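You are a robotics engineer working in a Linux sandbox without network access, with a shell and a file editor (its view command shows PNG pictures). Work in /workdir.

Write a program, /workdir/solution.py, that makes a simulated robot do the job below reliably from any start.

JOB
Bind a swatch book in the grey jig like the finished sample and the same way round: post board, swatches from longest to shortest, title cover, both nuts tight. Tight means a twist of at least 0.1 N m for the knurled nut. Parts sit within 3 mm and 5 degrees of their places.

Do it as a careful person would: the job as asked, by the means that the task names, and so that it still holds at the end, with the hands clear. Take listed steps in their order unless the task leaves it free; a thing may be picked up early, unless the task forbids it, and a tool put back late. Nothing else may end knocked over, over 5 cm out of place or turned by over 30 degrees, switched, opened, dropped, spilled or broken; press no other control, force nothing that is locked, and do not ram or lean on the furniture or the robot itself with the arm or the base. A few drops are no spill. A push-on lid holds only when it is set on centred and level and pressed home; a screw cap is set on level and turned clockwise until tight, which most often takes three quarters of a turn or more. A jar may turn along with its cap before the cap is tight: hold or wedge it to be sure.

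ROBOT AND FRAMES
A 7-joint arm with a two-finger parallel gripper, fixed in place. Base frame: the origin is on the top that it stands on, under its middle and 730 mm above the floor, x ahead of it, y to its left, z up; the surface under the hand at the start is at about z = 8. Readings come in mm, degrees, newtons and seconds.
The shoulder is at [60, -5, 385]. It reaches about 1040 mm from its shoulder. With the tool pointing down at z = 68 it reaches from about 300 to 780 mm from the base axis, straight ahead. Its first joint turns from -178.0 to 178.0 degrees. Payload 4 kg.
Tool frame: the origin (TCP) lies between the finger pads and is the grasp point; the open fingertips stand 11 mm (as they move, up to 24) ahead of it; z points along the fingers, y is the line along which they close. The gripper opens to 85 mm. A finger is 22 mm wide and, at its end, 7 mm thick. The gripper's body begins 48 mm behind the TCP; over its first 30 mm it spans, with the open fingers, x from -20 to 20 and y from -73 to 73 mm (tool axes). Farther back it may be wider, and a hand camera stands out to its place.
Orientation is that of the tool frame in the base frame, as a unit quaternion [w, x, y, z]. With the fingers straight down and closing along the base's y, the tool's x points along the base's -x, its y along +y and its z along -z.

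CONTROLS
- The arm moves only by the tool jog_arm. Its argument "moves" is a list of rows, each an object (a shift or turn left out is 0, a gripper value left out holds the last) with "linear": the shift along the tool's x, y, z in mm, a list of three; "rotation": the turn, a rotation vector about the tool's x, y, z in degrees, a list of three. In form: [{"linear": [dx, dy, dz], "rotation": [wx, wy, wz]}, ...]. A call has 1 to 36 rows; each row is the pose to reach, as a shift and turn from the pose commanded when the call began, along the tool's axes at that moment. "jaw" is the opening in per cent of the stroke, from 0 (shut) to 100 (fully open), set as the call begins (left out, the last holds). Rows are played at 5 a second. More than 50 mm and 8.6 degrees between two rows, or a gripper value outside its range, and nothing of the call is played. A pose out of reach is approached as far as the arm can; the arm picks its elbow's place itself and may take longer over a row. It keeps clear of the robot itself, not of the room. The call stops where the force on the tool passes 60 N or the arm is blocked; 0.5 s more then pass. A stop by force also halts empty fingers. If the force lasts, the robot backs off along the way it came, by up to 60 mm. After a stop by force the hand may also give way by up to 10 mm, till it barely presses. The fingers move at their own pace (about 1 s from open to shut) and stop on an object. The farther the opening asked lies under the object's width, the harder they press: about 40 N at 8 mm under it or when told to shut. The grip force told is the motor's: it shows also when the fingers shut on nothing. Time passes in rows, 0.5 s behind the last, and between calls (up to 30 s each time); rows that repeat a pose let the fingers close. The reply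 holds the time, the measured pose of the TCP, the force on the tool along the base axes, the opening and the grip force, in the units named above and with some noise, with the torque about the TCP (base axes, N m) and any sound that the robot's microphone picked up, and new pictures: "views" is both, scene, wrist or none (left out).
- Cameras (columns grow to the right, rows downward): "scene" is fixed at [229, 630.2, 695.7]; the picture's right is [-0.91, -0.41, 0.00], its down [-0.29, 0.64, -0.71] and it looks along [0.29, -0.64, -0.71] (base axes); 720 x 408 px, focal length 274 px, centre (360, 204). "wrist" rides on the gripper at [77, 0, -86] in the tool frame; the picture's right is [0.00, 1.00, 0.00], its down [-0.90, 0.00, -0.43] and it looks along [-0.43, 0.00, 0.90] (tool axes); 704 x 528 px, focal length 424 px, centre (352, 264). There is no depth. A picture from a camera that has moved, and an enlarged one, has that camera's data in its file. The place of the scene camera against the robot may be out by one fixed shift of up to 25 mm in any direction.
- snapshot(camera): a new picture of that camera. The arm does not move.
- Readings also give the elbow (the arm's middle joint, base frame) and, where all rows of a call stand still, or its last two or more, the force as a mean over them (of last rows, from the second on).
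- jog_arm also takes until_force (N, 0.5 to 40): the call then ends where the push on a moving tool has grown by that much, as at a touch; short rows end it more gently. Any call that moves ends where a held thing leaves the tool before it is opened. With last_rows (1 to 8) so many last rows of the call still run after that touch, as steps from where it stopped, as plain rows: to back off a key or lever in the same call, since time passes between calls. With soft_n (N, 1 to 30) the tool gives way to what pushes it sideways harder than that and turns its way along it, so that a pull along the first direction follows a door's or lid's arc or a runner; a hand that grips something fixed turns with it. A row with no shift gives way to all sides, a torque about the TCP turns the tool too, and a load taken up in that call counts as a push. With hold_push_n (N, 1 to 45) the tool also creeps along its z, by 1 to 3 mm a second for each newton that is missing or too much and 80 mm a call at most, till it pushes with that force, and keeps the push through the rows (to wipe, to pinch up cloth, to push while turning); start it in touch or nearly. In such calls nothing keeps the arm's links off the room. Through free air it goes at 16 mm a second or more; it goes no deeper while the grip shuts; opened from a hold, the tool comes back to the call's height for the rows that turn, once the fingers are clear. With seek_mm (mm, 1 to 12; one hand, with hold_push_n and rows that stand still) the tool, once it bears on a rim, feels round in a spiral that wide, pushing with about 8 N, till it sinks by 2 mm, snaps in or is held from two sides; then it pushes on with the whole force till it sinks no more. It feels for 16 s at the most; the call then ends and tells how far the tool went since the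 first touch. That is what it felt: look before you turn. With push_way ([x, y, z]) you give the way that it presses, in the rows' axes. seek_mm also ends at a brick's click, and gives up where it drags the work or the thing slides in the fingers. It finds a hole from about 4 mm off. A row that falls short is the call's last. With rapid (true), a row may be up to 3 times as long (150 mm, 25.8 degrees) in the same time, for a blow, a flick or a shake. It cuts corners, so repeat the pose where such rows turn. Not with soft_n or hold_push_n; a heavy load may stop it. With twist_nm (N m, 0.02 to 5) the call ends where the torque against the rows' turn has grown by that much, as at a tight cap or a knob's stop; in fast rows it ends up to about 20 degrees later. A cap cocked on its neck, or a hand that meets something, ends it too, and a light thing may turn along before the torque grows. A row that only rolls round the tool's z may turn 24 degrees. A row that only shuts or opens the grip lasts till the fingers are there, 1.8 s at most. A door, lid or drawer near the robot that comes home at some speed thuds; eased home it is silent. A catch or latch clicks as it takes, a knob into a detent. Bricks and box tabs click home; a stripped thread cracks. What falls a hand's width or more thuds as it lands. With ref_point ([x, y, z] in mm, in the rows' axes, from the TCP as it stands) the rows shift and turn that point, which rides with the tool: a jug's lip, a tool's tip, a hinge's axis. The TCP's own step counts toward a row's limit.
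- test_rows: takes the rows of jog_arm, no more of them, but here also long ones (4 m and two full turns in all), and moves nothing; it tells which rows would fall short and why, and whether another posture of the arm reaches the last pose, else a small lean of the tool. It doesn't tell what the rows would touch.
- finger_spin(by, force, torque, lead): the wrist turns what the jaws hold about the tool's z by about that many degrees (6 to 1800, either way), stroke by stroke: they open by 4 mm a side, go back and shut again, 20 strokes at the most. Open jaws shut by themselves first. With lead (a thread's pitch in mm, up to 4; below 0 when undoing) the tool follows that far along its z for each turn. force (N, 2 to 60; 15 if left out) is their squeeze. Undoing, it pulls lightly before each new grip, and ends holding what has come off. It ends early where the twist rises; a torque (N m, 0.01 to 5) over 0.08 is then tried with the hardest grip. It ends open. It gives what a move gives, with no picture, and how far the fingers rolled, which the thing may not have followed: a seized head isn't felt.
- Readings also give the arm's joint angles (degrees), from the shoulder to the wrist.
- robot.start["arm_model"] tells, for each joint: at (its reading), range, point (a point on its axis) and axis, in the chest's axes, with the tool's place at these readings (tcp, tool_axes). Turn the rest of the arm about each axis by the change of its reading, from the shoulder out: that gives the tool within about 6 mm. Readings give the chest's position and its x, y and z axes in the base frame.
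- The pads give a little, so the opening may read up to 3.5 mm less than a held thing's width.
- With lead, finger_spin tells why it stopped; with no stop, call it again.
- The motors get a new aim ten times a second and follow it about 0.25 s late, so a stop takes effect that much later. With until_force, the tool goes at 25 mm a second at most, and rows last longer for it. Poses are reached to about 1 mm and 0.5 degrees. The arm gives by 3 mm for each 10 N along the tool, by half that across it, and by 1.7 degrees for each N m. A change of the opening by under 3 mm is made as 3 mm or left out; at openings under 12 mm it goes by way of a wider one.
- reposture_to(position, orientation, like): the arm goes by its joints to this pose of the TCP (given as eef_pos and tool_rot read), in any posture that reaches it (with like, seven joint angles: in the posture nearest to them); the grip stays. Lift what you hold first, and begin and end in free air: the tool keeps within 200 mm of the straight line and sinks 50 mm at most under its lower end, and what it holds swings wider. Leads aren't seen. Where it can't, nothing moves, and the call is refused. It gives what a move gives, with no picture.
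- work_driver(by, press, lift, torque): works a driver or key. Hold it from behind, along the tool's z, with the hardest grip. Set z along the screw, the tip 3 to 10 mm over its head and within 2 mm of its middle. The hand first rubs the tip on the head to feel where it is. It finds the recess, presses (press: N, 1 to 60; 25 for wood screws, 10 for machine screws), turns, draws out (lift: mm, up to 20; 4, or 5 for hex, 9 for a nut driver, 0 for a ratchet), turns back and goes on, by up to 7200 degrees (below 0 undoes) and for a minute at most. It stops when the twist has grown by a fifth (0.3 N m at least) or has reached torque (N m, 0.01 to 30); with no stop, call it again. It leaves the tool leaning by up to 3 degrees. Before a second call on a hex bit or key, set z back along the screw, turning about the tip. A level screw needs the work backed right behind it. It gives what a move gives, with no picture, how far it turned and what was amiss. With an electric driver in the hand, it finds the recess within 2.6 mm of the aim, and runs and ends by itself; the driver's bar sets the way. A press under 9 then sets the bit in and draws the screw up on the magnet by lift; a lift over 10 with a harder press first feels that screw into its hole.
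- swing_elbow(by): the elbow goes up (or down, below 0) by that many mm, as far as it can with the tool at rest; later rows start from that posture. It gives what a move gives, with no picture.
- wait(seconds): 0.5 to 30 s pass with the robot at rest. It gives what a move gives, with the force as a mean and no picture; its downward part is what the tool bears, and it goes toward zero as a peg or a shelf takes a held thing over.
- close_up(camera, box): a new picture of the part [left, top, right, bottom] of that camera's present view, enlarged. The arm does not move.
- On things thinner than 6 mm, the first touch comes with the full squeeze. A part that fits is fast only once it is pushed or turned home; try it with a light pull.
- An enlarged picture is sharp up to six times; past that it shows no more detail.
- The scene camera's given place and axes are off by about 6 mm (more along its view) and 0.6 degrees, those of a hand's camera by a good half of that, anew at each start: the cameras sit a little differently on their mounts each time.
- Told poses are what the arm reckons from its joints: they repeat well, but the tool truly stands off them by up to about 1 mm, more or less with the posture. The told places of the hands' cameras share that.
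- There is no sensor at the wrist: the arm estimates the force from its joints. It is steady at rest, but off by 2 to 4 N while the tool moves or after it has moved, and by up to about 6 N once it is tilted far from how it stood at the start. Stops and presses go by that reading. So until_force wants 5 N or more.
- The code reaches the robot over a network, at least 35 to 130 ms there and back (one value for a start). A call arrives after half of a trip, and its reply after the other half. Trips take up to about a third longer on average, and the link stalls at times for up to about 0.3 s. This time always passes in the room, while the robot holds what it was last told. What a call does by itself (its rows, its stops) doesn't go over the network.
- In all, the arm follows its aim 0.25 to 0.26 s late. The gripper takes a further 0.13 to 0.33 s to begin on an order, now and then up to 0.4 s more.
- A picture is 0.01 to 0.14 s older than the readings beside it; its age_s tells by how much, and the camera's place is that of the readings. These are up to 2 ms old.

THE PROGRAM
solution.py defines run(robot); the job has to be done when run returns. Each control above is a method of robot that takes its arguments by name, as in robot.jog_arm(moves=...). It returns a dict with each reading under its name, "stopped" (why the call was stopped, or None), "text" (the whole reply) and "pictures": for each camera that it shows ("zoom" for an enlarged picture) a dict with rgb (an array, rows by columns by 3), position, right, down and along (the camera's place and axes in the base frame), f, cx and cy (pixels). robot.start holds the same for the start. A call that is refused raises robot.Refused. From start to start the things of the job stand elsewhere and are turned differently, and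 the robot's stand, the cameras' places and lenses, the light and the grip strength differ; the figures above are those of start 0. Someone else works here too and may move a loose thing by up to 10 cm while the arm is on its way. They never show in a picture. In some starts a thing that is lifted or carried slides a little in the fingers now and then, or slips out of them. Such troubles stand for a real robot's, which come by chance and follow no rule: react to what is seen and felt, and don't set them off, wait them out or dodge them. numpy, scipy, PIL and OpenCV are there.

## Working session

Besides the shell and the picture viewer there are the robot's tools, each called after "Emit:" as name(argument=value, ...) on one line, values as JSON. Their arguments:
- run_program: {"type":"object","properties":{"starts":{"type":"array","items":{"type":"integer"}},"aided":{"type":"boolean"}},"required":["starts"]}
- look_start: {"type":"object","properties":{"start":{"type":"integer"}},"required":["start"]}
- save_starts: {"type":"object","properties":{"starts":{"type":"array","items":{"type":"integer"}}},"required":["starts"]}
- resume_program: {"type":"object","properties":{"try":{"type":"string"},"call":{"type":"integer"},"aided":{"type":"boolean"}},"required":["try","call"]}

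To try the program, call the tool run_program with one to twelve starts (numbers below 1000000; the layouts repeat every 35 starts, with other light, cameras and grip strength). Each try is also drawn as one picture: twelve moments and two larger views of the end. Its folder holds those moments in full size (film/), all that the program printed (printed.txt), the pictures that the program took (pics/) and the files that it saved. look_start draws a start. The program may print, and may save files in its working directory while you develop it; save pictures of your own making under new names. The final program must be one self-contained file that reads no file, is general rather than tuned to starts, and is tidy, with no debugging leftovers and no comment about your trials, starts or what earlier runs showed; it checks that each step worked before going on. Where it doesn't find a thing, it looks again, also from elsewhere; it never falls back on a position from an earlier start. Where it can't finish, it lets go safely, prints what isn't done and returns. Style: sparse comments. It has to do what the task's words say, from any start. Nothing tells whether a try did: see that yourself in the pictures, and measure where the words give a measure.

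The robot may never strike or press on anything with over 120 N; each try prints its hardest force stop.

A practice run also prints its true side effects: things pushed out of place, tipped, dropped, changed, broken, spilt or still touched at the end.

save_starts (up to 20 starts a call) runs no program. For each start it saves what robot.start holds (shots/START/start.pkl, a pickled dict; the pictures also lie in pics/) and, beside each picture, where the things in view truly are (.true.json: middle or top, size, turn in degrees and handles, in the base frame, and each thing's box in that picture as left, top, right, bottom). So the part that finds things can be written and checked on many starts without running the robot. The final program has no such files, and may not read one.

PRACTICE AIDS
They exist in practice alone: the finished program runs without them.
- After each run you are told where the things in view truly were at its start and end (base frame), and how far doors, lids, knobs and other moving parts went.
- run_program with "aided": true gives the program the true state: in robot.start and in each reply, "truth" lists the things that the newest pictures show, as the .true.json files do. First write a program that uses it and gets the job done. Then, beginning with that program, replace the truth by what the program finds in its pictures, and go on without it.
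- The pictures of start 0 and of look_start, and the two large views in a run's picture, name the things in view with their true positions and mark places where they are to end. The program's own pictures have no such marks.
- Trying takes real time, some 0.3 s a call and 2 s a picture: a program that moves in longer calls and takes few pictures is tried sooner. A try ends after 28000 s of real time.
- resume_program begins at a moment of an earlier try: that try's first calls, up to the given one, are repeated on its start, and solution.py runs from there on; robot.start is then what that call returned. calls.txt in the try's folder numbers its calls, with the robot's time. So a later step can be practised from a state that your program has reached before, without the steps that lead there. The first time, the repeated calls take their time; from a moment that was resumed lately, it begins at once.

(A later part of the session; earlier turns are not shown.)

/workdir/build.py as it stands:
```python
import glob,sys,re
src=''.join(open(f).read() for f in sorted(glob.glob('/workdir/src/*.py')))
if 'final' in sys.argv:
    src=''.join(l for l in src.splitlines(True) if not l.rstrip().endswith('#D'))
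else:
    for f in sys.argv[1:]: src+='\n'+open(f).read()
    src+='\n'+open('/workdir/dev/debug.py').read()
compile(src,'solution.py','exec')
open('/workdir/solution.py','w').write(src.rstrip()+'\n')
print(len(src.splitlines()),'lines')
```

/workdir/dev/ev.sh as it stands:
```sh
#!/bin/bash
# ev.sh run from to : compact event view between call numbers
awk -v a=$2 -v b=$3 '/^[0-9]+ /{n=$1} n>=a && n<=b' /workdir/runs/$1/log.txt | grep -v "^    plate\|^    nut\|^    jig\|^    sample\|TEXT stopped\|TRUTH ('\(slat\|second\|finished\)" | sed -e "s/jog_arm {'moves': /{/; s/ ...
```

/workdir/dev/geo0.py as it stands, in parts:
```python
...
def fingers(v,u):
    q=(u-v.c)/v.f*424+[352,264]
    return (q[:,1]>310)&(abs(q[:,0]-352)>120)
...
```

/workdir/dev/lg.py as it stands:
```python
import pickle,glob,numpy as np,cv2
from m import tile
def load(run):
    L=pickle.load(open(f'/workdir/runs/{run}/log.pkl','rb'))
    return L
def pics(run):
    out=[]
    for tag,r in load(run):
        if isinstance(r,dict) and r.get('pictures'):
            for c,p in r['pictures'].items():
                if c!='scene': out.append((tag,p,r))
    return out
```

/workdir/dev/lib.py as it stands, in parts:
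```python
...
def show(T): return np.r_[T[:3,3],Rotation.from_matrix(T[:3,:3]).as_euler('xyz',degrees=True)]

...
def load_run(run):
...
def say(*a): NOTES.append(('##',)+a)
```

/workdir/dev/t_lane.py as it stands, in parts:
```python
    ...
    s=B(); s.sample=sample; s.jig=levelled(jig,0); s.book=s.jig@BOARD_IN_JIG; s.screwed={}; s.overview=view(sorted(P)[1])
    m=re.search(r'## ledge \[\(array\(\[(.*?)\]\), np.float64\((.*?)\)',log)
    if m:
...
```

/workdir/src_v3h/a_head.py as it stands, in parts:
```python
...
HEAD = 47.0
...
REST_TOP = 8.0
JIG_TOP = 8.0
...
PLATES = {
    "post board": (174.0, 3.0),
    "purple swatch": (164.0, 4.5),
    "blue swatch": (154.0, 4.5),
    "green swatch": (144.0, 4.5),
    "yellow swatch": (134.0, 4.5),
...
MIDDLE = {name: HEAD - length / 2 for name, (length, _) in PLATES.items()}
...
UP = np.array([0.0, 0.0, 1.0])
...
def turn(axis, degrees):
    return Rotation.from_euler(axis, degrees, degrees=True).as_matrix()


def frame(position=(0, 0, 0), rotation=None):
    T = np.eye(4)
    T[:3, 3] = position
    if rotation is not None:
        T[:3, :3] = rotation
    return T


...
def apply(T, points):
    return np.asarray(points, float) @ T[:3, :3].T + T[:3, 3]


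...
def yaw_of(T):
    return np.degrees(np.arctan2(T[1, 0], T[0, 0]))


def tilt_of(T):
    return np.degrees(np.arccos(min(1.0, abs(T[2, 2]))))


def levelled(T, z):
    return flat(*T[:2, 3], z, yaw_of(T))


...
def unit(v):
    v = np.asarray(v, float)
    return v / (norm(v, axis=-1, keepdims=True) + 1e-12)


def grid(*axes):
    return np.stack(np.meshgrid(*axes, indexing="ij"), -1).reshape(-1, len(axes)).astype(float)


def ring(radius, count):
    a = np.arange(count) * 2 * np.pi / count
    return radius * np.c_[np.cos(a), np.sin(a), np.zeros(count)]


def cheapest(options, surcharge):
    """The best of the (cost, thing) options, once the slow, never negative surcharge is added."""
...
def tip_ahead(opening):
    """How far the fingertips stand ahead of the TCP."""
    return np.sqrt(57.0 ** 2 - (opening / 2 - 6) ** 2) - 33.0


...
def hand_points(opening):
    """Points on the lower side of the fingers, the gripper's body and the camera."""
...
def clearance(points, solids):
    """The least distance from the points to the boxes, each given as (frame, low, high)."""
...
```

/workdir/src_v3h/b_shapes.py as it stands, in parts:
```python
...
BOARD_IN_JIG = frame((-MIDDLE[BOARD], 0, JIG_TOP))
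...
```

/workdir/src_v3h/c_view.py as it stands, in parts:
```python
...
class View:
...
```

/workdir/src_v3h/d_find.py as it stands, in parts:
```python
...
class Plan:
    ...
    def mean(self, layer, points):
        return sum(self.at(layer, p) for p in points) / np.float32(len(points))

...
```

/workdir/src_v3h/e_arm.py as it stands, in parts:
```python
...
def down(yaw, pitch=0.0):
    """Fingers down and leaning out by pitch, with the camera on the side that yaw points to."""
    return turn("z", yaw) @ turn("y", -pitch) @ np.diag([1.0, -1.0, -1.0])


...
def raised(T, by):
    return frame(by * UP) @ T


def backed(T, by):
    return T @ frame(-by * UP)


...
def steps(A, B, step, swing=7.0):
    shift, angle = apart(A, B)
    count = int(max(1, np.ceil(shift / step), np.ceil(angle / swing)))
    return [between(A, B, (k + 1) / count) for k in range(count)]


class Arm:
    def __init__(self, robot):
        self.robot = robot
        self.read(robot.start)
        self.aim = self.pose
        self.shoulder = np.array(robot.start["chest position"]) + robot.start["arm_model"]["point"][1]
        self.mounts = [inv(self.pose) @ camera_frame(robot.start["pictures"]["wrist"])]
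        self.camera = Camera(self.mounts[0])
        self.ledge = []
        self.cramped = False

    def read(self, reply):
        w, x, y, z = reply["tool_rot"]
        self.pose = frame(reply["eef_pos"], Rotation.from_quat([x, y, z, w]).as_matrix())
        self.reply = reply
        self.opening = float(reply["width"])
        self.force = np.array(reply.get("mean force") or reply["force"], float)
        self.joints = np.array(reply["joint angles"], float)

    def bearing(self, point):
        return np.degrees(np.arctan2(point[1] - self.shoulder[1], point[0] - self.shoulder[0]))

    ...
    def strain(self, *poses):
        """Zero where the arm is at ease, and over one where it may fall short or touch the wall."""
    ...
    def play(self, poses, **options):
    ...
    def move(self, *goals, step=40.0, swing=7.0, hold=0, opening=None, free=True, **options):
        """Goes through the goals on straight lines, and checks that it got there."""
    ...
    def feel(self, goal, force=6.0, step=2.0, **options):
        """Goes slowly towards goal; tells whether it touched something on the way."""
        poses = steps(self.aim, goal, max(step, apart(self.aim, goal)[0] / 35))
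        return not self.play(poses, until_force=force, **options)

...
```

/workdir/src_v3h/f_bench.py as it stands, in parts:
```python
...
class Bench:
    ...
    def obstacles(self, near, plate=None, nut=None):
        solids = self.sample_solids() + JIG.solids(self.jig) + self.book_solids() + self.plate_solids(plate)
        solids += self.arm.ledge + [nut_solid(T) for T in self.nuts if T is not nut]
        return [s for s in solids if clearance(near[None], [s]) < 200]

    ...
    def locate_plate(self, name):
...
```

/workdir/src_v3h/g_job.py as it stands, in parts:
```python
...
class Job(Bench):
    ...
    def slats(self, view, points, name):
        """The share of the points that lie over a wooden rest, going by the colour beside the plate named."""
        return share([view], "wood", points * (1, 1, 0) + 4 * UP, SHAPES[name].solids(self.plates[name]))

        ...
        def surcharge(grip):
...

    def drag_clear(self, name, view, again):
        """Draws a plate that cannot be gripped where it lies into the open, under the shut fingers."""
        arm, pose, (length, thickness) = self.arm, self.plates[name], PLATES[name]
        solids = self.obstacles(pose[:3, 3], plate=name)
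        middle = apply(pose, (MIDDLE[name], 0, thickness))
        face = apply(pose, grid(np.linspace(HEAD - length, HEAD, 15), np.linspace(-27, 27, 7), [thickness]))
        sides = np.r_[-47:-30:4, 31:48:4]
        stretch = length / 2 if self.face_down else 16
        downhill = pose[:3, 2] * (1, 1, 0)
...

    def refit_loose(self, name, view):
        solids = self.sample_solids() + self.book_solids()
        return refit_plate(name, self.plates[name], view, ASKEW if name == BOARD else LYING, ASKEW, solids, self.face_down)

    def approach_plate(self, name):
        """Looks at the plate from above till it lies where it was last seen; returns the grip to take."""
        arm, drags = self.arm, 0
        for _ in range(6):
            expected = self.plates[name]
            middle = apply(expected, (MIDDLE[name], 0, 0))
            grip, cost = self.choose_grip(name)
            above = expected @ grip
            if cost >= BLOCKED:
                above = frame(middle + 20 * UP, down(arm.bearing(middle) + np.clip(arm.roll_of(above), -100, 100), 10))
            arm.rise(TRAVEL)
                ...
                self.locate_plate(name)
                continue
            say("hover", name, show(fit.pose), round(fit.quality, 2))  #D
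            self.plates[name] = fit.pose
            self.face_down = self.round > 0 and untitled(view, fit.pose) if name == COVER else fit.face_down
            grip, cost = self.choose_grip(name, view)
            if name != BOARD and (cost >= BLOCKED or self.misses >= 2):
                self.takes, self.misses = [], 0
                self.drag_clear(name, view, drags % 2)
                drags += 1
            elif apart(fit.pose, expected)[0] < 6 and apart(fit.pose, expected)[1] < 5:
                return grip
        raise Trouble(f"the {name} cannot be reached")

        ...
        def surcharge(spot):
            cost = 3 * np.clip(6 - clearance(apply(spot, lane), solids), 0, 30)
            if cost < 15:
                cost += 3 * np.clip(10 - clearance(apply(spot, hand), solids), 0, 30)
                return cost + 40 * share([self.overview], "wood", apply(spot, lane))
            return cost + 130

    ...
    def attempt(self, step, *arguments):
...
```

```bash
cd /workdir; ls dev; grep -l "resume" dev/* ; grep -n "^## \(cal\|ledge\|jig\|seated post\|.* swatch \[\|title cover \[\|post board \[\)" runs/026_start72/log.txt | grep -v "grip\|hover\|close\|held" | head -30; sed -n 1,3p runs/026_start72/calls.txt; sed -n 245,260p runs/026_start72/calls.txt | cut -c1-150; cat dev/lib.py
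```

```text
base0.py
cal4.npz
cal_007_start0.pkl
cal_007_start14.pkl
cal_007_start16.pkl
cal_007_start25.pkl
cal_007_start3.pkl
cal_007_start8.pkl
cal_008_start4.pkl
col.py
cor_007_start0.pkl
cor_007_start14.pkl
cor_007_start16.pkl
cor_007_start25.pkl
cor_007_start3.pkl
cor_007_start8.pkl
cor_008_start4.pkl
crop.py
debug.py
ed.py
ev.sh
exp1.py
exp2.py
exp3.py
faults.py
flip.py
flipc.py
geo0.py
geo1.py
geo2.py
lg.py
lib.py
lv.sh
m.py
ov.sh
pv.py
t_back.py
t_bias.py
t_cal.py
t_col.py
t_drags.py
t_elbow.py
t_even.py
t_false.py
t_find.py
t_held.py
t_hue.py
t_jig.py
t_jig2.py
t_lane.py
t_lean.py
t_letter.py
t_plan.py
t_sight.py
t_steep.py
t_stock.py
t_tail.py
t_tip.py
t_v2.py
zoomat.py
106:## cal [-1.78  1.51  4.6  -0.12 -0.15 -0.2 ] 0.9265154600143433 28
133:## ledge [(array([ 798.77, -142.58,    0.  ,    0.  ,    0.  ,  -90.16]), np.float64(22.0))]
134:## jig [530.66 138.75   1.43   0.17   0.09  -0.05] sample [571.8  -37.43  23.42   0.25  -0.78 -16.37] nuts [array([553.18,  74.77,   5.43])]
135:## post board [578.22 279.36   7.48   0.18  -0.01 -35.4 ]
136:## purple swatch [340.6  124.55   8.2    0.09  -0.18  17.93]
137:## blue swatch [767.01 246.87   8.07  -0.51   0.35  -0.14]
138:## green swatch [278.82 281.61   7.12  -0.43  -0.19  17.89]
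139:## yellow swatch [756.5   78.51   8.9    0.44   0.22  -0.19]
140:## orange swatch [347.29  38.44   8.08   0.29  -0.09  17.88]
141:## pink swatch [747.6  331.64   7.25   0.35  -0.04  -0.19]
142:## red swatch [741.73 162.69   8.19   0.08   0.48  -0.2 ]
143:## title cover [281.29 193.74   7.5   -0.14  -0.36  17.91]
235:## jig [531.34 139.76   0.95   0.05   0.    -0.01] 0.5977966931696549
249:## seated post board [-0.58 -0.43  1.02 -0.04  0.01 -0.2 ] 0.8
340:## seated purple swatch [ 0.02  0.4   1.01  0.02 -0.08  0.15] 0.8
401:## seated blue swatch [ 0.55  0.05  1.14 -0.07 -0.18  0.31] 0.79
485:## seated green swatch [ 0.82 -0.02  1.2  -0.1  -0.27  0.15] 0.78
638:## seated yellow swatch [ 0.41  0.8   1.47  0.09 -0.16 -0.15] 0.79
726:## seated orange swatch [ 0.8   0.81  1.31 -0.11 -0.15 -0.44] 0.79
772:## seated pink swatch [ -0.61  -0.38   9.63 -12.93   2.12   0.18] 0.9
791:## seated pink swatch [-0.28  0.24  1.01 -0.07 -0.15  0.49] 0.79
1 2.3 s jog_arm
2 12.1 s reposture_to
3 14.1 s jog_arm
245 465.9 s jog_arm
246 470.4 s jog_arm
247 471.1 s jog_arm
248 472.4 s jog_arm
249 474.4 s jog_arm
250 479.0 s jog_arm
251 482.0 s jog_arm
252 483.2 s jog_arm
253 487.3 s jog_arm
254 489.5 s jog_arm
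255 490.3 s jog_arm
256 491.5 s jog_arm
257 493.3 s jog_arm
258 496.0 s jog_arm
259 498.8 s jog_arm
260 500.0 s jog_arm
import glob,sys,pickle,json,time,os
for f in sorted(glob.glob('/workdir/src/*.py')): exec(compile(open(f).read(),f,'exec'))
from lg import *
np.set_printoptions(suppress=True,linewidth=170,precision=2)
TOLD=frame((76.9,0,-85.9),np.array([[0,1,0],[-.9025,0,-.4307],[-.4307,0,.9025]]).T)
LN={int(v[0]):k for k,v in PLATES.items()}
def truth_poses(T):
    out={};nuts=[]
    for t in T:
        if 'size' not in t: continue
        L=int(t['size'][0]); c=t['centre']
        if t['name'] in('paper swatch','title cover','post board'): out[LN[L]]=flat(c[0],c[1],8,t['yaw']+180)@frame((L/2-47,0,0))
        if t['name']=='knurled nut': nuts.append(np.array(c[:2]))
        if t['name']=='finished sample': out['sample']=flat(c[0],c[1],25,t['yaw']+180)@frame((40,0,0))
    return out,nuts
def draw(v,items,scale=1):
    im=cv2.resize(v.rgb[:,:,::-1].astype(np.uint8),None,fx=scale,fy=scale,interpolation=cv2.INTER_CUBIC)
    for sh,T in items:
        p,_,w,_=sh.seen_from(apply(inv(T),v.eye),v.focal); P=apply(T,p); ok=v.shows(P)
        for u in (v.project(P)[ok]+.5)*scale-.5: cv2.circle(im,(int(round(u[0]*16)),int(round(u[1]*16))),10,(0,255,0),-1,cv2.LINE_AA,4)
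    cs,_=cv2.findContours((v.room>0).astype(np.uint8),cv2.RETR_LIST,cv2.CHAIN_APPROX_SIMPLE)
    cv2.drawContours(im,[c*scale for c in cs],-1,(0,255,255),1)
    return im
def show(T): return np.r_[T[:3,3],Rotation.from_matrix(T[:3,:3]).as_euler('xyz',degrees=True)]

NOTES=[]
def note(*a): NOTES.append(a)
def flush(pre='   '):
    for a in NOTES: print(pre,*a)
    NOTES.clear()
import re
def load_run(run):
    P=dict(pickle.load(open(f'/workdir/runs/{run}/pics.pkl','rb')))
    log=open(f'/workdir/runs/{run}/log.txt').read()
    def dec(n):
        p=dict(P[n]['pictures']['wrist']); p['rgb']=cv2.imdecode(p['rgb'],1); return p
    def tool(n):
        w,x,y,z=P[n]['tool_rot']; return frame(P[n]['eef_pos'],Rotation.from_quat([x,y,z,w]).as_matrix())
    ns=sorted(P)[:6]; M=[inv(tool(n))@camera_frame(P[n]['pictures']['wrist']) for n in ns]
    cam=Camera(nudged(M[0],np.median([offset(M[0],T) for T in M],0)))
    m=re.search(r'## cal \[(.*?)\]',log); c=np.array(m.group(1).split(),float)
    cam.correction=frame(c[:3],Rotation.from_euler('xyz',c[3:],degrees=True).as_matrix()); cam.calibrated=True
    view=lambda n: View(dec(n),P[n]['width'],cam)
    m=re.search(r'## jig \[(.*?)\] sample \[(.*?)\]',log)
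    pose=lambda s:(lambda c: frame(c[:3],Rotation.from_euler('xyz',c[3:],degrees=True).as_matrix()))(np.array(s.split(),float))
    return P,view,pose(m.group(1)),pose(m.group(2)),log
def say(*a): NOTES.append(('##',)+a)
```

```bash
cd /workdir; for d in runs/02[3-6]_*; do [ -f $d/log.txt ] || continue; awk -v d=$d '/^## hover /{h=$0} /^## drag/{print d, h, "=>", $0}' $d/log.txt; done | grep -v 026_start72 | sed -e 's/runs\///; s/## //g; s/  */ /g' | cut -c1-170 | awk '{print}' | head -120
```

```text
023_start13 hover orange swatch [559.07 196.57 9.78 -10.34 -3.59 0.11] 0.94 => drag [543.82 197.35 36.94 180. 0. 22.76] [-73.61 42.5 0. ]
023_start13 hover title cover [537. 203.37 4.74 -8.4 -0.83 -4.45] 0.8 => drag [536.99 203.81 31.39 180. 0. 23.71] [-82.1 -22. 0. ]
023_start13 hover title cover [511. 200.06 4.58 -9.88 -0.06 0.36] 0.81 => drag [511.03 194.66 32.25 180. 0. 23.95] [-73.61 42.5 0. ]
023_start13 hover title cover [510.12 203.01 4.79 -9.08 0.21 2.76] 0.79 => drag [510.1 203.49 31.44 180. 0. 24.93] [-73.61 42.5 0. ]
023_start13 hover title cover [510.22 209.26 3.99 -7.82 1.21 6.84] 0.82 => drag [510.23 209.67 30.65 180. 0. 25.57] [-73.61 42.5 0. ]
023_start13 hover title cover [532.7 216.46 0.11 0.1 -0.13 0.25] 0.94 => drag [532.69 216.46 26.79 180. 0. 25.18] [-106.25 28.47 0. ]
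023_start14 hover orange swatch [539.66 -91.52 0.64 0.14 -0.23 1.14] 0.93 => drag [524.64 -91.83 28.76 180. 0. -10.53] [106.25 28.47 0. ]
023_start15 hover blue swatch [ 537.26 -102.71 6.02 -8.43 -0.93 -4.35] 0.92 => drag [507.33 -99.77 33.67 180. 0. -12.09] [-21.65 12.5 0. ]
023_start17 hover red swatch [482.65 165.65 0.11 -0.13 -0.27 0.55] 0.97 => drag [477.63 165.61 28.27 180. 0. 22.3 ] [-12.5 21.65 0. ]
023_start17 hover title cover [490.72 165.61 -0.07 0.02 -0.08 -1.37] 0.94 => drag [490.71 165.61 26.61 180. 0. 21.68] [-12.5 21.65 0. ]
023_start19 hover red swatch [486.67 207.75 0.53 0.08 -0.11 0.17] 0.97 => drag [481.66 207.73 28.71 180. 0. 26.84] [ 6.47 24.15 0. ]
024_start22 hover title cover [548.32 181.5 21.59 -54.1 0.05 0.13] 0.82 => drag [548.32 183.93 47.04 180. 0. 81.13] [-30. 51.96 0. ]
024_start22 hover title cover [547.85 179.3 21.86 -55.51 0.02 0.02] 0.86 => drag [ 548.82 187.83 46.43 -180. 15. 80.93] [-30. 51.96 0. ]
024_start22 hover title cover [547.54 177.38 22.52 -58.75 0.05 -0.06] 0.84 => drag [547.55 183.06 42.63 180. 0. 81.07] [-15.53 57.96 0. ]
024_start22 hover title cover [546.95 174.92 23.81 -63.29 0.12 0.07] 0.81 => drag [ 549.12 181.16 61.75 -180. 30. 79.68] [-15.53 57.96 0. ]
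024_start22 hover title cover [546.38 193.49 9.55 -22.6 -0.27 -2.47] 0.7 => drag [547.16 211.25 29.09 180. 0. 23.94] [-95.26 55. 0. ]
024_start22 hover title cover [544.37 191.88 9.91 -21.3 -0.27 -0.96] 0.65 => drag [544.27 187.38 38.56 180. 0. -8.35] [-95.26 55. 0. ]
024_start22 hover title cover [525.59 203.13 3.57 -9.01 0.08 -0.15] 0.69 => drag [525.6 203.6 30.22 180. 0. 24.14] [-28.28 28.28 0. ]
024_start22 hover title cover [525.19 203.5 4.11 -9.3 -0.17 -0.06] 0.65 => drag [525.18 203.98 30.75 180. 0. 24.2 ] [-28.28 28.28 0. ]
024_start22 hover title cover [525. 203.83 4.15 -9.36 -0.11 0.09] 0.67 => drag [524.99 204.32 30.79 180. 0. 24.24] [-28.28 28.28 0. ]
024_start22 hover title cover [524.41 204.2 4.52 -10.78 -0.5 0.13] 0.62 => drag [524.39 192.97 33.4 180. 0. 23.09] [-28.28 28.28 0. ]
024_start24 hover yellow swatch [693.93 35.63 8.61 0.53 -0.55 -5.75] 0.88 => drag [673.98 37.6 36.6 180. 0. 4. ] [-51.96 -30. 0. ]
024_start24 hover yellow swatch [648.06 7.59 8.7 -0.14 0.02 -6.93] 0.95 => drag [628.21 10.01 36.89 180. 0. 1.54] [-10.35 -38.64 0. ]
025_start22 hover blue swatch [539.76 209.42 0.29 -0.01 -0.46 -1.2 ] 0.96 => drag [509.73 210.05 28.23 180. 0. 25.58] [-12.5 21.65 0. ]
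025_start24 hover yellow swatch [690.6 35.99 8. 0.04 -0.22 -5.6 ] 0.97 => drag [670.68 37.94 36.11 180. 0. 4.05] [ -5.18 -19.32 0. ]
025_start26 hover title cover [590.52 249.37 1.99 1.01 0.3 -12.38] 0.72 => drag [590.52 249.32 28.67 180. 0. 25.7 ] [ 57.96 -15.53 0. ]
025_start31 hover purple swatch [327.42 157.73 7.64 0.08 -0.08 -8.84] 0.97 => drag [293.75 169.04 35.78 180. 0. 36.93] [ -5.18 -19.32 0. ]
025_start32 hover blue swatch [552.46 192. 9.31 -20.07 -0.04 0.07] 0.91 => drag [522.45 210.41 31.02 180. 0. 24.95] [-12.5 21.65 0. ]
025_start32 hover blue swatch [552.42 194.06 9.08 -18.83 -0.17 0.07] 0.94 => drag [522.41 178.44 42.74 180. 0. 21.61] [-17.68 17.68 0. ]
025_start32 hover blue swatch [544.18 207.71 0.58 -0.01 -0.38 0.01] 0.96 => drag [514.15 207.71 28.57 180. 0. 25.06] [-106.25 28.47 0. ]
025_start64 hover title cover [478.69 14.81 -0.66 0.11 -0.07 -1.5 ] 0.73 => drag [478.68 14.81 26.02 180. 0. 2.42] [-12.5 -21.65 0. ]
025_start65 hover red swatch [601.87 217.77 -0.11 0.01 -0.05 0.16] 0.97 => drag [596.87 217.76 28.06 180. 0. 22.57] [17.68 17.68 0. ]
026_start69 hover green swatch [497.79 186.06 11.85 -25.51 0.07 -0.09] 0.96 => drag [472.78 171.79 47.38 180. 0. 23.27] [73.61 42.5 0. ]
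026_start69 hover orange swatch [406.41 219.81 1. -0.09 -0.51 -0.39] 0.97 => drag [391.38 219.92 29.04 180. 0. 34.32] [-55. 95.26 0. ]
026_start70 hover purple swatch [583.24 150.96 0.34 -0. -0.05 -5.73] 0.94 => drag [548.42 154.46 28.5 180. 0. 18.13] [-17.68 -17.68 0. ]
026_start70 hover pink swatch [548.27 86.43 17.78 -38.55 -0.04 -0.13] 0.95 => drag [538.24 79.87 52.46 180. 0. 10.07] [30. 51.96 0. ]
026_start70 hover pink swatch [548.03 93.14 5.99 -11.49 0.35 -0.2 ] 0.88 => drag [538.05 88.19 35.34 180. 0. 11.04] [ 0. 40. 0.]
026_start74 hover green swatch [544.44 208.08 4.42 7.99 -0.12 0.41] 0.95 => drag [519.44 207.27 32.51 180. 0. 24.85] [-106.25 28.47 0. ]
026_start74 hover title cover [556.06 172.69 5.7 -1.18 0.17 -0.63] 0.5 => drag [536.27 190.97 32.07 180. 0. -7.6 ] [55. 95.26 0. ]
026_start74 hover title cover [557.08 173.17 25.12 -67.38 0.08 -0.03] 0.89 => drag [557.1 169.02 66.57 180. 0. 19.3 ] [ 0. 60. 0.]
026_start74 hover title cover [557.05 198.99 5.24 -9.56 0.55 5.49] 0.77 => drag [557.03 199.49 31.88 180. 0. 22.4 ] [42.43 42.43 0. ]
026_start74 hover title cover [560.66 201.05 4.68 -8.82 0.91 5.15] 0.73 => drag [560.67 201.51 31.33 180. 0. 22.45] [42.43 42.43 0. ]
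026_start74 hover title cover [565.43 202.63 4.47 -9.2 0.51 1.6 ] 0.79 => drag [565.44 203.11 31.11 180. 0. 22.41] [30. 51.96 0. ]
026_start74 hover title cover [565.86 202.45 4.68 -9.15 -0.02 1.77] 0.76 => drag [565.85 202.92 31.33 180. 0. 22.38] [30. 51.96 0. ]
026_start74 hover title cover [565.13 203.43 4.68 -9.49 0.38 2.98] 0.75 => drag [565.12 203.93 31.32 180. 0. 22.5 ] [30. 51.96 0. ]
026_start74 hover title cover [566.69 202.94 4.41 -9.2 0.26 1.23] 0.81 => drag [566.7 203.42 31.06 180. 0. 22.39] [42.43 42.43 0. ]
026_start74 hover title cover [568.88 202.35 4.76 -9.83 -0.03 0.83] 0.78 => drag [568.95 196.95 32.42 180. 0. 21.67] [30. 51.96 0. ]
026_start74 hover title cover [571.63 202.82 4.57 -9.84 -0.44 -0. ] 0.79 => drag [571.61 203.34 31.21 180. 0. 22.19] [42.43 42.43 0. ]
026_start74 hover title cover [571.22 203.7 4.37 -9.41 0.08 1.02] 0.8 => drag [571.22 204.19 31.01 180. 0. 22.28] [42.43 42.43 0. ]
026_start74 hover title cover [573.21 202.7 5.01 -9.44 -0.77 0.31] 0.75 => drag [573.17 203.19 31.65 180. 0. 22.11] [20. 34.64 0. ]
026_start74 hover title cover [573.74 202.73 4.85 -9.45 -0.24 0.62] 0.79 => drag [573.72 203.22 31.49 180. 0. 22.09] [20. 34.64 0. ]
026_start74 hover title cover [573.96 203.1 4.71 -9.48 0.14 0.67] 0.8 => drag [573.96 203.6 31.35 180. 0. 22.12] [20. 34.64 0. ]
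026_start74 hover title cover [574.11 203.25 4.64 -9.92 0.01 0.75] 0.8 => drag [574.18 197.86 32.32 180. 0. 21.56] [20. 34.64 0. ]
026_start74 hover title cover [574.66 203.87 4.36 -8.91 0.07 0.78] 0.79 => drag [574.65 204.34 31.01 180. 0. 22.16] [20. 34.64 0. ]
026_start74 hover title cover [575.02 204.27 4.57 -9.42 -0.26 0.84] 0.81 => drag [575. 204.76 31.21 180. 0. 22.19] [20. 34.64 0. ]
026_start74 hover title cover [575.14 204.8 4.33 -9.51 0.03 1.03] 0.82 => drag [575.13 205.29 30.97 180. 0. 22.24] [20. 34.64 0. ]
026_start74 hover title cover [575.53 204.83 4.47 -9.73 -0.24 1.14] 0.8 => drag [575.74 193.51 33.14 180. 0. 21.07] [20. 34.64 0. ]
026_start76 hover purple swatch [544.85 107.85 5.36 13.4 -1.41 -0.78] 0.8 => drag [509.65 95.61 29.78 180. 0. 12.68] [25. 0. 0.]
026_start76 hover purple swatch [568.44 110.22 4.88 12.47 -1.29 1.81] 0.8 => drag [532.75 125.71 36.06 180. 0. 15.52] [-25. 0. 0.]
026_start76 hover purple swatch [544.59 110.47 5.15 13.09 -1.51 1.75] 0.83 => drag [509.96 96.7 29.57 180. 0. 12.8 ] [25. 0. 0.]
026_start76 hover purple swatch [569.6 111.08 4.9 12.58 -1.44 2.23] 0.81 => drag [533.78 126.28 36.01 180. 0. 15.55] [-25. 0. 0.]
026_start76 hover purple swatch [548.68 111.93 6.13 14.41 0.29 2.38] 0.96 => drag [514.49 91.94 29.87 180. 0. 12.11] [82.1 22. 0. ]
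026_start76 hover yellow swatch [797.72 -39.2 8.36 0. -0.16 0.99] 0.98 => drag [771.59 -39.25 35.67 180. -15. -2.72] [ -0. -20. 0.]
```

```bash
cd /workdir; cat > /tmp/e1.py <<'EOF'
import sys; sys.path.insert(0,'/workdir/dev')
from ed import *
s=open('/workdir/src/g_job.py').read()
a=s.index('    def drag_clear(self'); b=s.index('    def refit_loose(self')
new='''    def way_out(self, name, view, shifts, floor, surcharge=lambda shift: 0):
        """The one of these shifts that best brings a plate into the open, to lie at the floor's level."""
        pose, (length, thickness) = self.plates[name], PLATES[name]
        solids = self.obstacles(pose[:3, 3], plate=name)
        face = apply(pose, grid(np.linspace(HEAD - length, HEAD, 15), np.linspace(-27, 27, 7), [thickness]))
        along = MIDDLE[name] + np.linspace(-1, 1, 7) * (length / 2 if self.face_down else 16)
        room = apply(levelled(pose, floor), grid(along, np.r_[-47:-30:4, 31:48:4], [3]))
        downhill = pose[:3, 2] * (1, 1, 0) * (90 if tilt_of(pose) > 25 else 25)

        def drawback(shift):
            way = np.vstack([face + t * shift for t in (0.25, 0.5, 0.75, 1)])
            end = np.vstack([face * (1, 1, 0) + (floor + 2) * UP, room]) + shift
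            wood = 80 * self.slats(view, room + shift, name) + 120 * self.slats(view, way[way[:, 2] < 12], name)
            return (10 * max(0, -clearance(way, solids)) + np.clip(10 - clearance(end, solids), 0, 25) + surcharge(shift)
                    + wood * (floor == 0) + 0.05 * max(0, norm((face.mean(0) + shift - self.centre)[:2]) - 180))

        return cheapest([(0.06 * norm(s) - downhill @ unit(s), s) for s in shifts], drawback)[1]

    def choose_touch(self, name, options, shift):
        """Of the (cost, pose) options for the shut fingers, the best one to make that shift from, with its cost."""
        hand, solids = hand_points(0), self.obstacles(self.plates[name][:3, 3], plate=name)
        strains = [self.arm.strain(T, frame(shift) @ T, raised(T, 60)) for _, T in options]
        return cheapest([(cost + 6 * strain + 100 * (strain > 1), T) for (cost, T), strain in zip(options, strains)],
                        lambda T: 4 * np.clip(3 - clearance(np.vstack([apply(T, hand), apply(T, hand) + shift / 2]), solids), 0, 10))

    def lower_shut(self, T, by):
        self.arm.move(raised(T, max(self.arm.aim[2, 3] - T[2, 3], 60)), opening=0, hold=4)
        self.arm.move(raised(T, by))

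    def drag(self, name, view):
        """Draws a plate into the open under the shut fingers."""
        arm, pose, thickness = self.arm, self.plates[name], PLATES[name][1]
        # A rest may follow the plate, so there the drag is short and light.
        on_rest = tilt_of(pose) < 3 and abs(pose[2, 3] - REST_TOP) < 2
        floor, push, sizes = (REST_TOP, 5.0, [20]) if on_rest else (0.0, 8.0, [25, 40, 60, 85, 110])
        shift = self.way_out(name, view, [size * way for size in sizes for way in ring(1.0, 24)], floor)
        options = []
        for along, across, roll, pitch in grid([0, -20, 20], range(-18, 19, 6), range(-90, 91, 30), [0, -15, 15, -30, 30]):
            spot = apply(pose, (MIDDLE[name] + along, across, thickness))
            T = backed(frame(spot, down(arm.bearing(spot) + roll, pitch)), tip_ahead(0))
            # The fingers slide off a slope unless they press high.
            options.append((0.1 * np.hypot(along, across) - 0.6 * spot[2] + 0.2 * abs(pitch) + 0.01 * abs(roll), T))
        T = self.choose_touch(name, options, shift)[1]
        say("drag", show(T), shift)  #D
        self.lower_shut(T, 20 + tilt_of(pose) / 4)
        if arm.feel(raised(T, -12)):
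            arm.play(steps(arm.aim, frame(shift) @ arm.aim, 3.2), hold_push_n=push, push_way=(T[:3, :3].T @ -UP).tolist())
            arm.aim = raised(arm.aim, arm.pose[2, 3] - arm.aim[2, 3])
            self.plates[name] = frame(shift) @ pose

    def shove(self, name, view):
        """Pushes a plate into the open by one of its ends, with the shut fingers."""
        arm, pose, length = self.arm, self.plates[name], PLATES[name][0]
        axis = unit(pose[:3, 0] * (1, 1, 0))
        tip = grid([-11, 0, 11], [-7, 0, 7], [tip_ahead(0)])

        def touch(shift):
            options = []
            for across, quarter in grid(range(-18, 19, 6), range(0, 360, 90)):
                spot = apply(pose, (MIDDLE[name] - np.sign(shift @ axis) * (length / 2 + 16), across, 0))
                spot[2] = max(spot[2] - 2, 1.0)
                T = backed(frame(spot, down(yaw_of(pose) + quarter)), tip_ahead(0))
                wood = 60 * self.slats(view, apply(T, tip), name) * (spot[2] < REST_TOP + 1)
                options.append((0.2 * abs(across) + 2 * (quarter % 180 == 0) + wood, T))
            return self.choose_touch(name, options, shift)

        shifts = [turn("z", veer) @ axis * size for veer, size in grid([0, -12, 12, -24, 24], [-110, -85, -60, 60, 85, 110])]
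        shift = self.way_out(name, view, shifts, 0.0, lambda shift: touch(shift)[0])
        T = touch(shift)[1]
        say("shove", show(T), shift)  #D
        self.lower_shut(T, 20)
        if arm.feel(T):
            arm.move(raised(arm.aim, 3))
        arm.feel(frame(shift + 6 * np.sign(shift @ axis) * axis) @ arm.aim, 8.0, step=4.0)
        self.plates[name] = frame(shift) @ pose

'''
s=s[:a]+new+s[b:]
s=s.replace('''                self.drag_clear(name, view, drags % 2)
                drags += 1
''','''                (self.shove if tilt_of(fit.pose) > 5 and shifts % 3 < 2 else self.drag)(name, view)
                shifts += 1
                arm.move(raised(arm.aim, 30))
                self.locate_plate(name)
''').replace("arm, drags = self.arm, 0","arm, shifts = self.arm, 0")
open('/workdir/src/g_job.py','w').write(s)
EOF
python3 /tmp/e1.py
cat > dev/mkresume.py <<'EOF'
# usage: mkresume.py run call  -> dev/resume.py (practice only): restores the job's state and binds the next plate
import sys,re,pickle
sys.path.insert(0,'/workdir/dev')
from lib import *
run,call=sys.argv[1],int(sys.argv[2]); more=int(sys.argv[3]) if len(sys.argv)>3 else 1
P,view,jig,sample,log=load_run(run)
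cut=re.search(rf'^{call} ',log,re.M).start(); before=log[:cut]
pose=lambda s:(lambda c: frame(c[:3],Rotation.from_euler('xyz',c[3:],degrees=True).as_matrix()))(np.array(s.split(),float))
cam=view(sorted(P)[0]).camera
name=re.findall(r'## (?:grip|held|hover) ([a-z]+ [a-z]+) ',before)[-1]
names=list(PLATES); bound=names[:names.index(name)]
plates={n:pose(re.search(rf'## {n} \[(.*?)\]',log).group(1)) for n in names[len(bound)+1:]}
j=pose(re.findall(r'## jig \[([^\]]*)\] [0-9]',before)[-1]); jig=levelled(j,0)
book=levelled(jig@BOARD_IN_JIG@pose(re.findall(r'## seated post board \[(.*?)\]',before)[-1]),JIG_TOP)
m=re.search(r'## ledge \[\(array\(\[(.*?)\]\), np.float64\((.*?)\)',log); ledge=[]
if m:
    T=pose(m.group(1).replace(',',' ')); z=float(m.group(2))+2
    ledge=[(T,(-1,-2e3,z-2),(500,2e3,z+40)),(T,(90,-2e3,0),(500,2e3,900))]
nuts=[frame(np.array(s.replace(',',' ').split(),float)) for s in re.findall(r'array\(\[(.*?)\]',re.search(r'nuts \[(.*)',log).group(1))]
st=pickle.load(open('/workdir/shots/0/start.pkl','rb'))
state=dict(told=cam.told,corr=cam.correction,jig=jig,book=book,sample=sample,plates=plates,bound=bound,ledge=ledge,nuts=nuts,model=st['arm_model'],name=name,more=more,
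  over=dict(P[sorted(P)[1]]))
pickle.dump(state,open('/workdir/dev/state.pkl','wb'))
open('/workdir/dev/resume.py','w').write('''
import pickle as _pk, base64 as _b64
STATE = _pk.loads(_b64.b64decode(%r))
_Job = Job
class Job(_Job):
    def __init__(s, robot):
        robot.start = dict(robot.start); robot.start.setdefault("arm_model", STATE["model"])
        super().__init__(robot)
    def work(s):
        c = s.arm.camera; c.told, c.correction, c.calibrated = STATE["told"], STATE["corr"], True
        for k in ("jig", "book", "sample", "plates", "bound", "nuts"): setattr(s, k, STATE[k])
        s.arm.ledge = STATE["ledge"]; s.centre = s.jig[:3, 3]; s.lost = s.book
        p = dict(STATE["over"]["pictures"]["wrist"]); p["rgb"] = cv2.imdecode(p["rgb"], 1); s.overview = View(p, 85, c)
        global TRIES
        TRIES = 3
        for name in list(PLATES)[len(s.bound):][:STATE["more"]]: s.attempt(s.bind, name)
''' % __import__('base64').b64encode(pickle.dumps(state)))
print(name,bound[-1:],show(book))
EOF
ls shots | head -3; python3 dev/mkresume.py 026_start72 257 && python3 build.py dev/resume.py
```

```text
0
1
10
red swatch ['pink swatch'] [570.76 139.32   8.     0.     0.    -0.21]
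2204 lines
```

Emit:
resume_program(try="026_start72", call=257, aided=true)

```text
start 72: the program ran to its end; ended at 589 s after 40 calls; force stops 0; side effects: none; picture: runs/027_start72/film.png
truly, at the start (base frame, mm): post board middle [545.0, 303.0, 31.0], turned 145.0 degrees; paper swatch middle [307.0, 115.0, 10.0], turned -162.0 degrees; paper swatch middle [736.0, 248.0, 10.0], turned 180.0 degrees; paper swatch middle [255.0, 275.0, 10.0], turned -162.0 degrees; paper swatch middle [735.0, 80.0, 10.0], turned 180.0 degrees; paper swatch middle [333.0, 35.0, 10.0], turned -162.0 degrees; paper swatch middle [736.0, 332.0, 10.0], turned 180.0 degrees; paper swatch middle [736.0, 164.0, 10.0], turned 180.0 degrees; title cover middle [281.0, 195.0, 10.0], turned -162.0 degrees; knurled nut middle [332.0, 381.0, 6.0], turned 112.0 degrees; knurled nut middle [553.0, 76.0, 6.0], turned -84.0 degrees; slat rest middle [529.0, 322.0, 4.0], turned 175.0 degrees; slat rest middle [736.0, 206.0, 4.0], turned 180.0 degrees; slat rest middle [294.0, 155.0, 4.0], turned -162.0 degrees
truly, at the end (base frame, mm): post board middle [530.0, 140.0, 31.0], turned -180.0 degrees; paper swatch middle [535.0, 140.0, 13.0], turned -180.0 degrees; paper swatch middle [541.0, 140.0, 18.0], turned -180.0 degrees; paper swatch middle [546.0, 140.0, 22.0], turned 180.0 degrees; paper swatch middle [551.0, 140.0, 26.0], turned 180.0 degrees; paper swatch middle [556.0, 140.0, 31.0], turned 179.0 degrees; paper swatch middle [560.0, 139.0, 35.0], turned -180.0 degrees; paper swatch middle [565.0, 139.0, 40.0], turned 180.0 degrees; title cover middle [281.0, 195.0, 10.0], turned -162.0 degrees; knurled nut middle [332.0, 381.0, 6.0], turned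 112.0 degrees; knurled nut middle [592.0, 34.0, 6.0], turned -77.0 degrees; finished sample middle [536.0, -16.0, 37.0], turned 167.0 degrees; slat rest middle [736.0, 206.0, 4.0], turned 180.0 degrees; slat rest middle [529.0, 322.0, 4.0], turned 175.0 degrees; slat rest middle [294.0, 155.0, 4.0], turned -162.0 degrees
truly, parts that move: second left window sash turns from 0 (shut) to 80 (open) degrees: 0 at the start, 0 to 0 on the way, 0 at the end
The swatch book is bound and both nuts are tight.
```

```bash
cd /workdir; dev/ev.sh 027_start72 1 26
```

```text
1 {5, jaw: 100, V} [551.3, 139.3, 229.9] F [1.2, -1.6, 1.6] w 85.2 0.0 
 T ('post board', (174, 54, 46)) ([530, 140, 31], 180, 0, [8, 54])
 T ('paper swatch', (164, 54, 4)) ([535, 140, 13], -180, 0, [11, 15])
 T ('paper swatch', (154, 54, 4)) ([541, 140, 18], -180, 0, [15, 20])
 T ('paper swatch', (144, 54, 4)) ([546, 140, 22], 180, 0, [20, 24])
 T ('paper swatch', (134, 54, 4)) ([551, 140, 27], 180, 0, [24, 29])
 T ('paper swatch', (124, 54, 4)) ([556, 140, 31], 179, 0, [29, 33])
 T ('paper swatch', (114, 54, 4)) ([560, 139, 36], -180, 0, [33, 38])
 T ('paper swatch', (104, 54, 4)) ([552, 182, 22], -180, 50, [0, 44])
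 T ('title cover', (94, 54, 3)) ([281, 195, 10], -162, 0, [8, 11])
 T ('knurled nut', (20, 19, 11)) ([332, 381, 6], 112, 0, [0, 11])
 T ('knurled nut', (20, 19, 11)) ([553, 76, 6], -84, 0, [0, 11])
## grip red swatch [ -7.78 0. 19.49 180. -8. 0. ] 59.4
2 {5, jaw: 77.5, V} [530.9, 180.1, 163.7] F [1.6, -2.4, 2.3] w 66.5 0.1 
## hover red swatch [557.86 179.58 21.83 -50.35 -0.04 -0.02] 0.94
## grip red swatch [ -7.78 0. 19.49 180. -8. 0. ] 57.9
## shove [484.87 183.43 38.84 180. 0. 89.98] [100.51 44.71 0. ]
3 {18, jaw: 0.0} [485.2, 183.5, 163.9] F [2.5, -0.8, 1.4] w 0.0 14.8 
4 {3} [485.1, 183.7, 58.6] F [2.8, -0.3, 1.5] w 0.0 14.7 
5 {10, uf: 6.0} [484.7, 182.9, 38.8] F [2.2, -0.6, 1.9] w 0.0 14.9 
6 {29, uf: 8.0} [590.7, 227.9, 38.8] F [1.8, -1.6, -0.2] w 0.0 14.4 
7 {1} [591.4, 227.5, 69.1] F [2.7, -1.2, 0.7] w 0.0 15.0 
8 {3} [591.5, 227.6, 135] F [2.8, -1.9, -0.4] w 0.0 14.5 
9 {16, jaw: 100, V} [638.8, 224.5, 229.7] F [3.2, -2.1, 1.1] w 85.2 0.1 
 T ('paper swatch', (104, 54, 4)) ([577, 197, 10], -176, 18, [0, 21])
## grip red swatch [ -5. -6.21 9.62 -161.91 0. 0. ] 60.9
10 {6, jaw: 77.5, V} [555.1, 193.2, 150.4] F [4, -0.4, 1.6] w 66.5 0.0 
## hover red swatch [582.4 196.21 8.29 -18.24 0.36 4.12] 0.87
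## grip red swatch [ -5. -3.17 14.46 -170.88 0. 0. ] 61.8
## shove [509.17 196.65 28.56 180. 0. 94.12] [74.97 40.06 0. ]
11 {17, jaw: 0.0} [509, 196.6, 150] F [2.3, 0.1, 2.2] w 0.0 16.1 
12 {3} [508.6, 195.9, 48.1] F [1.5, -0.5, 1.8] w 0.0 16.1 
13 {11, uf: 6.0} [509.3, 196.2, 28] F [1.9, -1, 3.4] w 0.0 15.7 
14 {23, uf: 8.0} [590.4, 236.8, 28.9] F [-0.3, -1.2, 5.9] w 0.0 15.9 
15 {1} [590.4, 236.8, 58.5] F [2.5, 0.6, 1.8] w 0.0 15.8 
16 {3} [590, 237, 135.1] F [2.4, -1.6, 2.5] w 0.0 15.9 
17 {17, jaw: 100, V} [637.5, 236.3, 229.4] F [3.5, -1, 0.9] w 85.2 0.0 
 T ('paper swatch', (104, 54, 4)) ([641, 218, 2], 180, 0, [0, 5])
## grip red swatch [ 1. 0. 18.99 180. 0. 0. ] 0.7
18 {6, jaw: 77.5, V} [646.8, 216.6, 143.9] F [1.9, -0.7, 1] w 66.5 0.0 
## hover red swatch [646.34 217.23 0.81 0.09 -0.2 -0.34] 0.93
## grip red swatch [ 1. 0. 18.99 180. 0. 0. ] 0.7
19 {6, jaw: 77.5, V} [647.2, 216.5, 42.2] F [1.5, 0.6, 1.6] w 66.5 0.1 
## close red swatch [646.38 217.26 0.66 -0.12 -0.19 -0.29] 0.96
20 {1} [647.3, 216.8, 32.8] F [2.3, 0.8, 2.9] w 66.5 0.1 
21 {6, uf: 6.0} [648, 217.3, 18.1] F [1.6, 0.1, 4.6] w 66.5 1.2 
22 {1} [647.7, 217.2, 19.3] F [2.2, 0.3, 1.7] w 66.5 0.1 
23 {5, jaw: 56.9} [647.9, 217.4, 21.2] F [3, 1.3, 3.3] w 54.0 21.0 
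24 {8} [647.4, 217.9, 102.5] F [2.3, 0.2, 0.2] w 54.0 21.1 
25 {8, V} [542.3, 201, 104.5] F [2.2, -0.6, 1.7] w 54.0 21.9 
 T ('paper swatch', (104, 54, 4)) ([535, 201, 86], 180, 0, [83, 89])
## held red swatch [ 1.8 0.35 20.29 179.82 0.01 -0.02] 0.92
## posts [ 0.03 -0.33 0. 0. 0. 0.27] 0.86 [ 0.08 -0.68 0.01 -0. 0. -0.02] 0.8 52
26 {4} [572.2, 139.1, 91.6] F [1.8, 0.9, 2.2] w 54.0 21.5 
```

```bash
cd /workdir; for d in 026_start74 024_start22 026_start76 026_start70 026_start69 025_start32 023_start13 023_start15; do awk -v d=$d '/^[0-9]+ /{n=$1} /^## hover /{h=$0; hn=n} /^## drag/{print d, hn, h}' runs/$d/log.txt | sed 's/  */ /g' | head -4; done
python3 - <<'EOF'
s=open('/workdir/dev/mkresume.py').read()
head,rest=s.split("run,call=sys.argv[1]",1)
body=("run,call=sys.argv[1]"+rest).split("pickle.dump(state")[0].split("\n",1)[1]
out=head+"STATES={}\nfor arg in sys.argv[1:]:\n    run,call=arg.split(':'); call=int(call); more=1\n"+"".join("    "+l+"\n" for l in body.splitlines())+"    STATES[P[call]['t']]=state; print(run,name,P[call]['t'])\n"
tail="open('/workdir/dev/resume.py'"+s.split("open('/workdir/dev/resume.py'",1)[1]
tail=tail.replace("STATE = _pk","STATES = _pk").replace("pickle.dumps(state)","pickle.dumps(STATES)").replace("        robot.start = dict(","        global STATE\n        STATE = STATES[min(STATES, key=lambda t: abs(t - robot.start['t']))]\n        robot.start = dict(").replace("print(name,bound[-1:],show(book))\n","")
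open('/workdir/dev/mkresume.py','w').write(out+tail)
EOF
cat dev/mkresume.py | head -30
```

```text
026_start74 88 ## hover green swatch [544.44 208.08 4.42 7.99 -0.12 0.41] 0.95
026_start74 207 ## hover title cover [556.06 172.69 5.7 -1.18 0.17 -0.63] 0.5
026_start74 215 ## hover title cover [557.08 173.17 25.12 -67.38 0.08 -0.03] 0.89
026_start74 223 ## hover title cover [557.05 198.99 5.24 -9.56 0.55 5.49] 0.77
024_start22 243 ## hover title cover [548.32 181.5 21.59 -54.1 0.05 0.13] 0.82
024_start22 251 ## hover title cover [547.85 179.3 21.86 -55.51 0.02 0.02] 0.86
024_start22 259 ## hover title cover [547.54 177.38 22.52 -58.75 0.05 -0.06] 0.84
024_start22 267 ## hover title cover [546.95 174.92 23.81 -63.29 0.12 0.07] 0.81
026_start76 38 ## hover purple swatch [544.85 107.85 5.36 13.4 -1.41 -0.78] 0.8
026_start76 46 ## hover purple swatch [568.44 110.22 4.88 12.47 -1.29 1.81] 0.8
026_start76 54 ## hover purple swatch [544.59 110.47 5.15 13.09 -1.51 1.75] 0.83
026_start76 62 ## hover purple swatch [569.6 111.08 4.9 12.58 -1.44 2.23] 0.81
026_start70 55 ## hover purple swatch [583.24 150.96 0.34 -0. -0.05 -5.73] 0.94
026_start70 213 ## hover pink swatch [548.27 86.43 17.78 -38.55 -0.04 -0.13] 0.95
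026_start70 220 ## hover pink swatch [548.03 93.14 5.99 -11.49 0.35 -0.2 ] 0.88
026_start69 88 ## hover green swatch [497.79 186.06 11.85 -25.51 0.07 -0.09] 0.96
026_start69 160 ## hover orange swatch [406.41 219.81 1. -0.09 -0.51 -0.39] 0.97
025_start32 80 ## hover blue swatch [552.46 192. 9.31 -20.07 -0.04 0.07] 0.91
025_start32 88 ## hover blue swatch [552.42 194.06 9.08 -18.83 -0.17 0.07] 0.94
025_start32 96 ## hover blue swatch [544.18 207.71 0.58 -0.01 -0.38 0.01] 0.96
023_start13 140 ## hover orange swatch [559.07 196.57 9.78 -10.34 -3.59 0.11] 0.94
023_start13 264 ## hover title cover [537. 203.37 4.74 -8.4 -0.83 -4.45] 0.8
023_start13 272 ## hover title cover [511. 200.06 4.58 -9.88 -0.06 0.36] 0.81
023_start13 280 ## hover title cover [510.12 203.01 4.79 -9.08 0.21 2.76] 0.79
023_start15 84 ## hover blue swatch [ 537.26 -102.71 6.02 -8.43 -0.93 -4.35] 0.92
# usage: mkresume.py run call  -> dev/resume.py (practice only): restores the job's state and binds the next plate
import sys,re,pickle
sys.path.insert(0,'/workdir/dev')
from lib import *
STATES={}
for arg in sys.argv[1:]:
    run,call=arg.split(':'); call=int(call); more=1
    P,view,jig,sample,log=load_run(run)
    cut=re.search(rf'^{call} ',log,re.M).start(); before=log[:cut]
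    pose=lambda s:(lambda c: frame(c[:3],Rotation.from_euler('xyz',c[3:],degrees=True).as_matrix()))(np.array(s.split(),float))
    cam=view(sorted(P)[0]).camera
    name=re.findall(r'## (?:grip|held|hover) ([a-z]+ [a-z]+) ',before)[-1]
    names=list(PLATES); bound=names[:names.index(name)]
    plates={n:pose(re.search(rf'## {n} \[(.*?)\]',log).group(1)) for n in names[len(bound)+1:]}
    j=pose(re.findall(r'## jig \[([^\]]*)\] [0-9]',before)[-1]); jig=levelled(j,0)
    book=levelled(jig@BOARD_IN_JIG@pose(re.findall(r'## seated post board \[(.*?)\]',before)[-1]),JIG_TOP)
    m=re.search(r'## ledge \[\(array\(\[(.*?)\]\), np.float64\((.*?)\)',log); ledge=[]
    if m:
        T=pose(m.group(1).replace(',',' ')); z=float(m.group(2))+2
        ledge=[(T,(-1,-2e3,z-2),(500,2e3,z+40)),(T,(90,-2e3,0),(500,2e3,900))]
    nuts=[frame(np.array(s.replace(',',' ').split(),float)) for s in re.findall(r'array\(\[(.*?)\]',re.search(r'nuts \[(.*)',log).group(1))]
    st=pickle.load(open('/workdir/shots/0/start.pkl','rb'))
    state=dict(told=cam.told,corr=cam.correction,jig=jig,book=book,sample=sample,plates=plates,bound=bound,ledge=ledge,nuts=nuts,model=st['arm_model'],name=name,more=more,
      over=dict(P[sorted(P)[1]]))
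    STATES[P[call]['t']]=state; print(run,name,P[call]['t'])
open('/workdir/dev/resume.py','w').write('''
import pickle as _pk, base64 as _b64
STATES = _pk.loads(_b64.b64decode(%r))
_Job = Job
class Job(_Job):
```

```bash
cd /workdir; python3 dev/mkresume.py 026_start74:207 024_start22:243 026_start76:38 026_start70:213 026_start69:88 025_start32:80 023_start13:264 023_start13:140 023_start15:84 026_start74:88 && python3 build.py dev/resume.py
```

```text
026_start74 title cover 422.6
024_start22 title cover 449.1
026_start76 purple swatch 106.1
026_start70 pink swatch 434.7
026_start69 green swatch 198.9
025_start32 blue swatch 188.4
023_start13 title cover 535.0
023_start13 orange swatch 282.3
023_start15 blue swatch 211.7
026_start74 green swatch 197.0
2206 lines
```

Emit:
resume_program(try="026_start74", call=207, aided=true)

```text
start 74: the program ran to its end; ended at 561 s after 53 calls; force stops 0; side effects: none; picture: runs/028_start74/film.png
truly, at the start (base frame, mm): post board middle [512.0, 288.0, 31.0], turned 165.0 degrees; paper swatch middle [331.0, 107.0, 10.0], turned -178.0 degrees; paper swatch middle [728.0, 171.0, 10.0], turned 180.0 degrees; paper swatch middle [326.0, 275.0, 10.0], turned -178.0 degrees; paper swatch middle [728.0, 3.0, 10.0], turned 180.0 degrees; paper swatch middle [333.0, 23.0, 10.0], turned -178.0 degrees; paper swatch middle [729.0, 255.0, 10.0], turned 180.0 degrees; paper swatch middle [728.0, 87.0, 10.0], turned 180.0 degrees; title cover middle [328.0, 191.0, 10.0], turned -178.0 degrees; knurled nut middle [835.0, 192.0, 6.0], turned 52.0 degrees; knurled nut middle [510.0, 80.0, 6.0], turned 122.0 degrees; slat rest middle [512.0, 288.0, 4.0], turned 165.0 degrees; slat rest middle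 [329.0, 149.0, 4.0], turned -178.0 degrees
truly, at the end (base frame, mm): post board middle [530.0, 140.0, 31.0], turned 180.0 degrees; paper swatch middle [535.0, 140.0, 13.0], turned 180.0 degrees; paper swatch middle [539.0, 140.0, 18.0], turned 180.0 degrees; paper swatch middle [545.0, 139.0, 22.0], turned 180.0 degrees; paper swatch middle [550.0, 140.0, 26.0], turned 180.0 degrees; paper swatch middle [555.0, 140.0, 31.0], turned 180.0 degrees; paper swatch middle [559.0, 140.0, 35.0], turned -179.0 degrees; paper swatch middle [564.0, 140.0, 40.0], turned -179.0 degrees; title cover middle [569.0, 139.0, 44.0], turned -180.0 degrees; knurled nut middle [510.0, 80.0, 6.0], turned 122.0 degrees; slat rest middle [728.0, 129.0, 4.0], turned 180.0 degrees; slat rest middle [511.0, 301.0, 4.0], turned 169.0 degrees; finished sample middle [522.0, -43.0, 37.0], turned -175.0 degrees; slat rest middle [321.0, 149.0, 4.0], turned -176.0 degrees
truly, parts that move: second left window sash turns from 0 (shut) to 80 (open) degrees: 0 at the start, 0 to 0 on the way, 0 at the end
The swatch book is bound and both nuts are tight.
```

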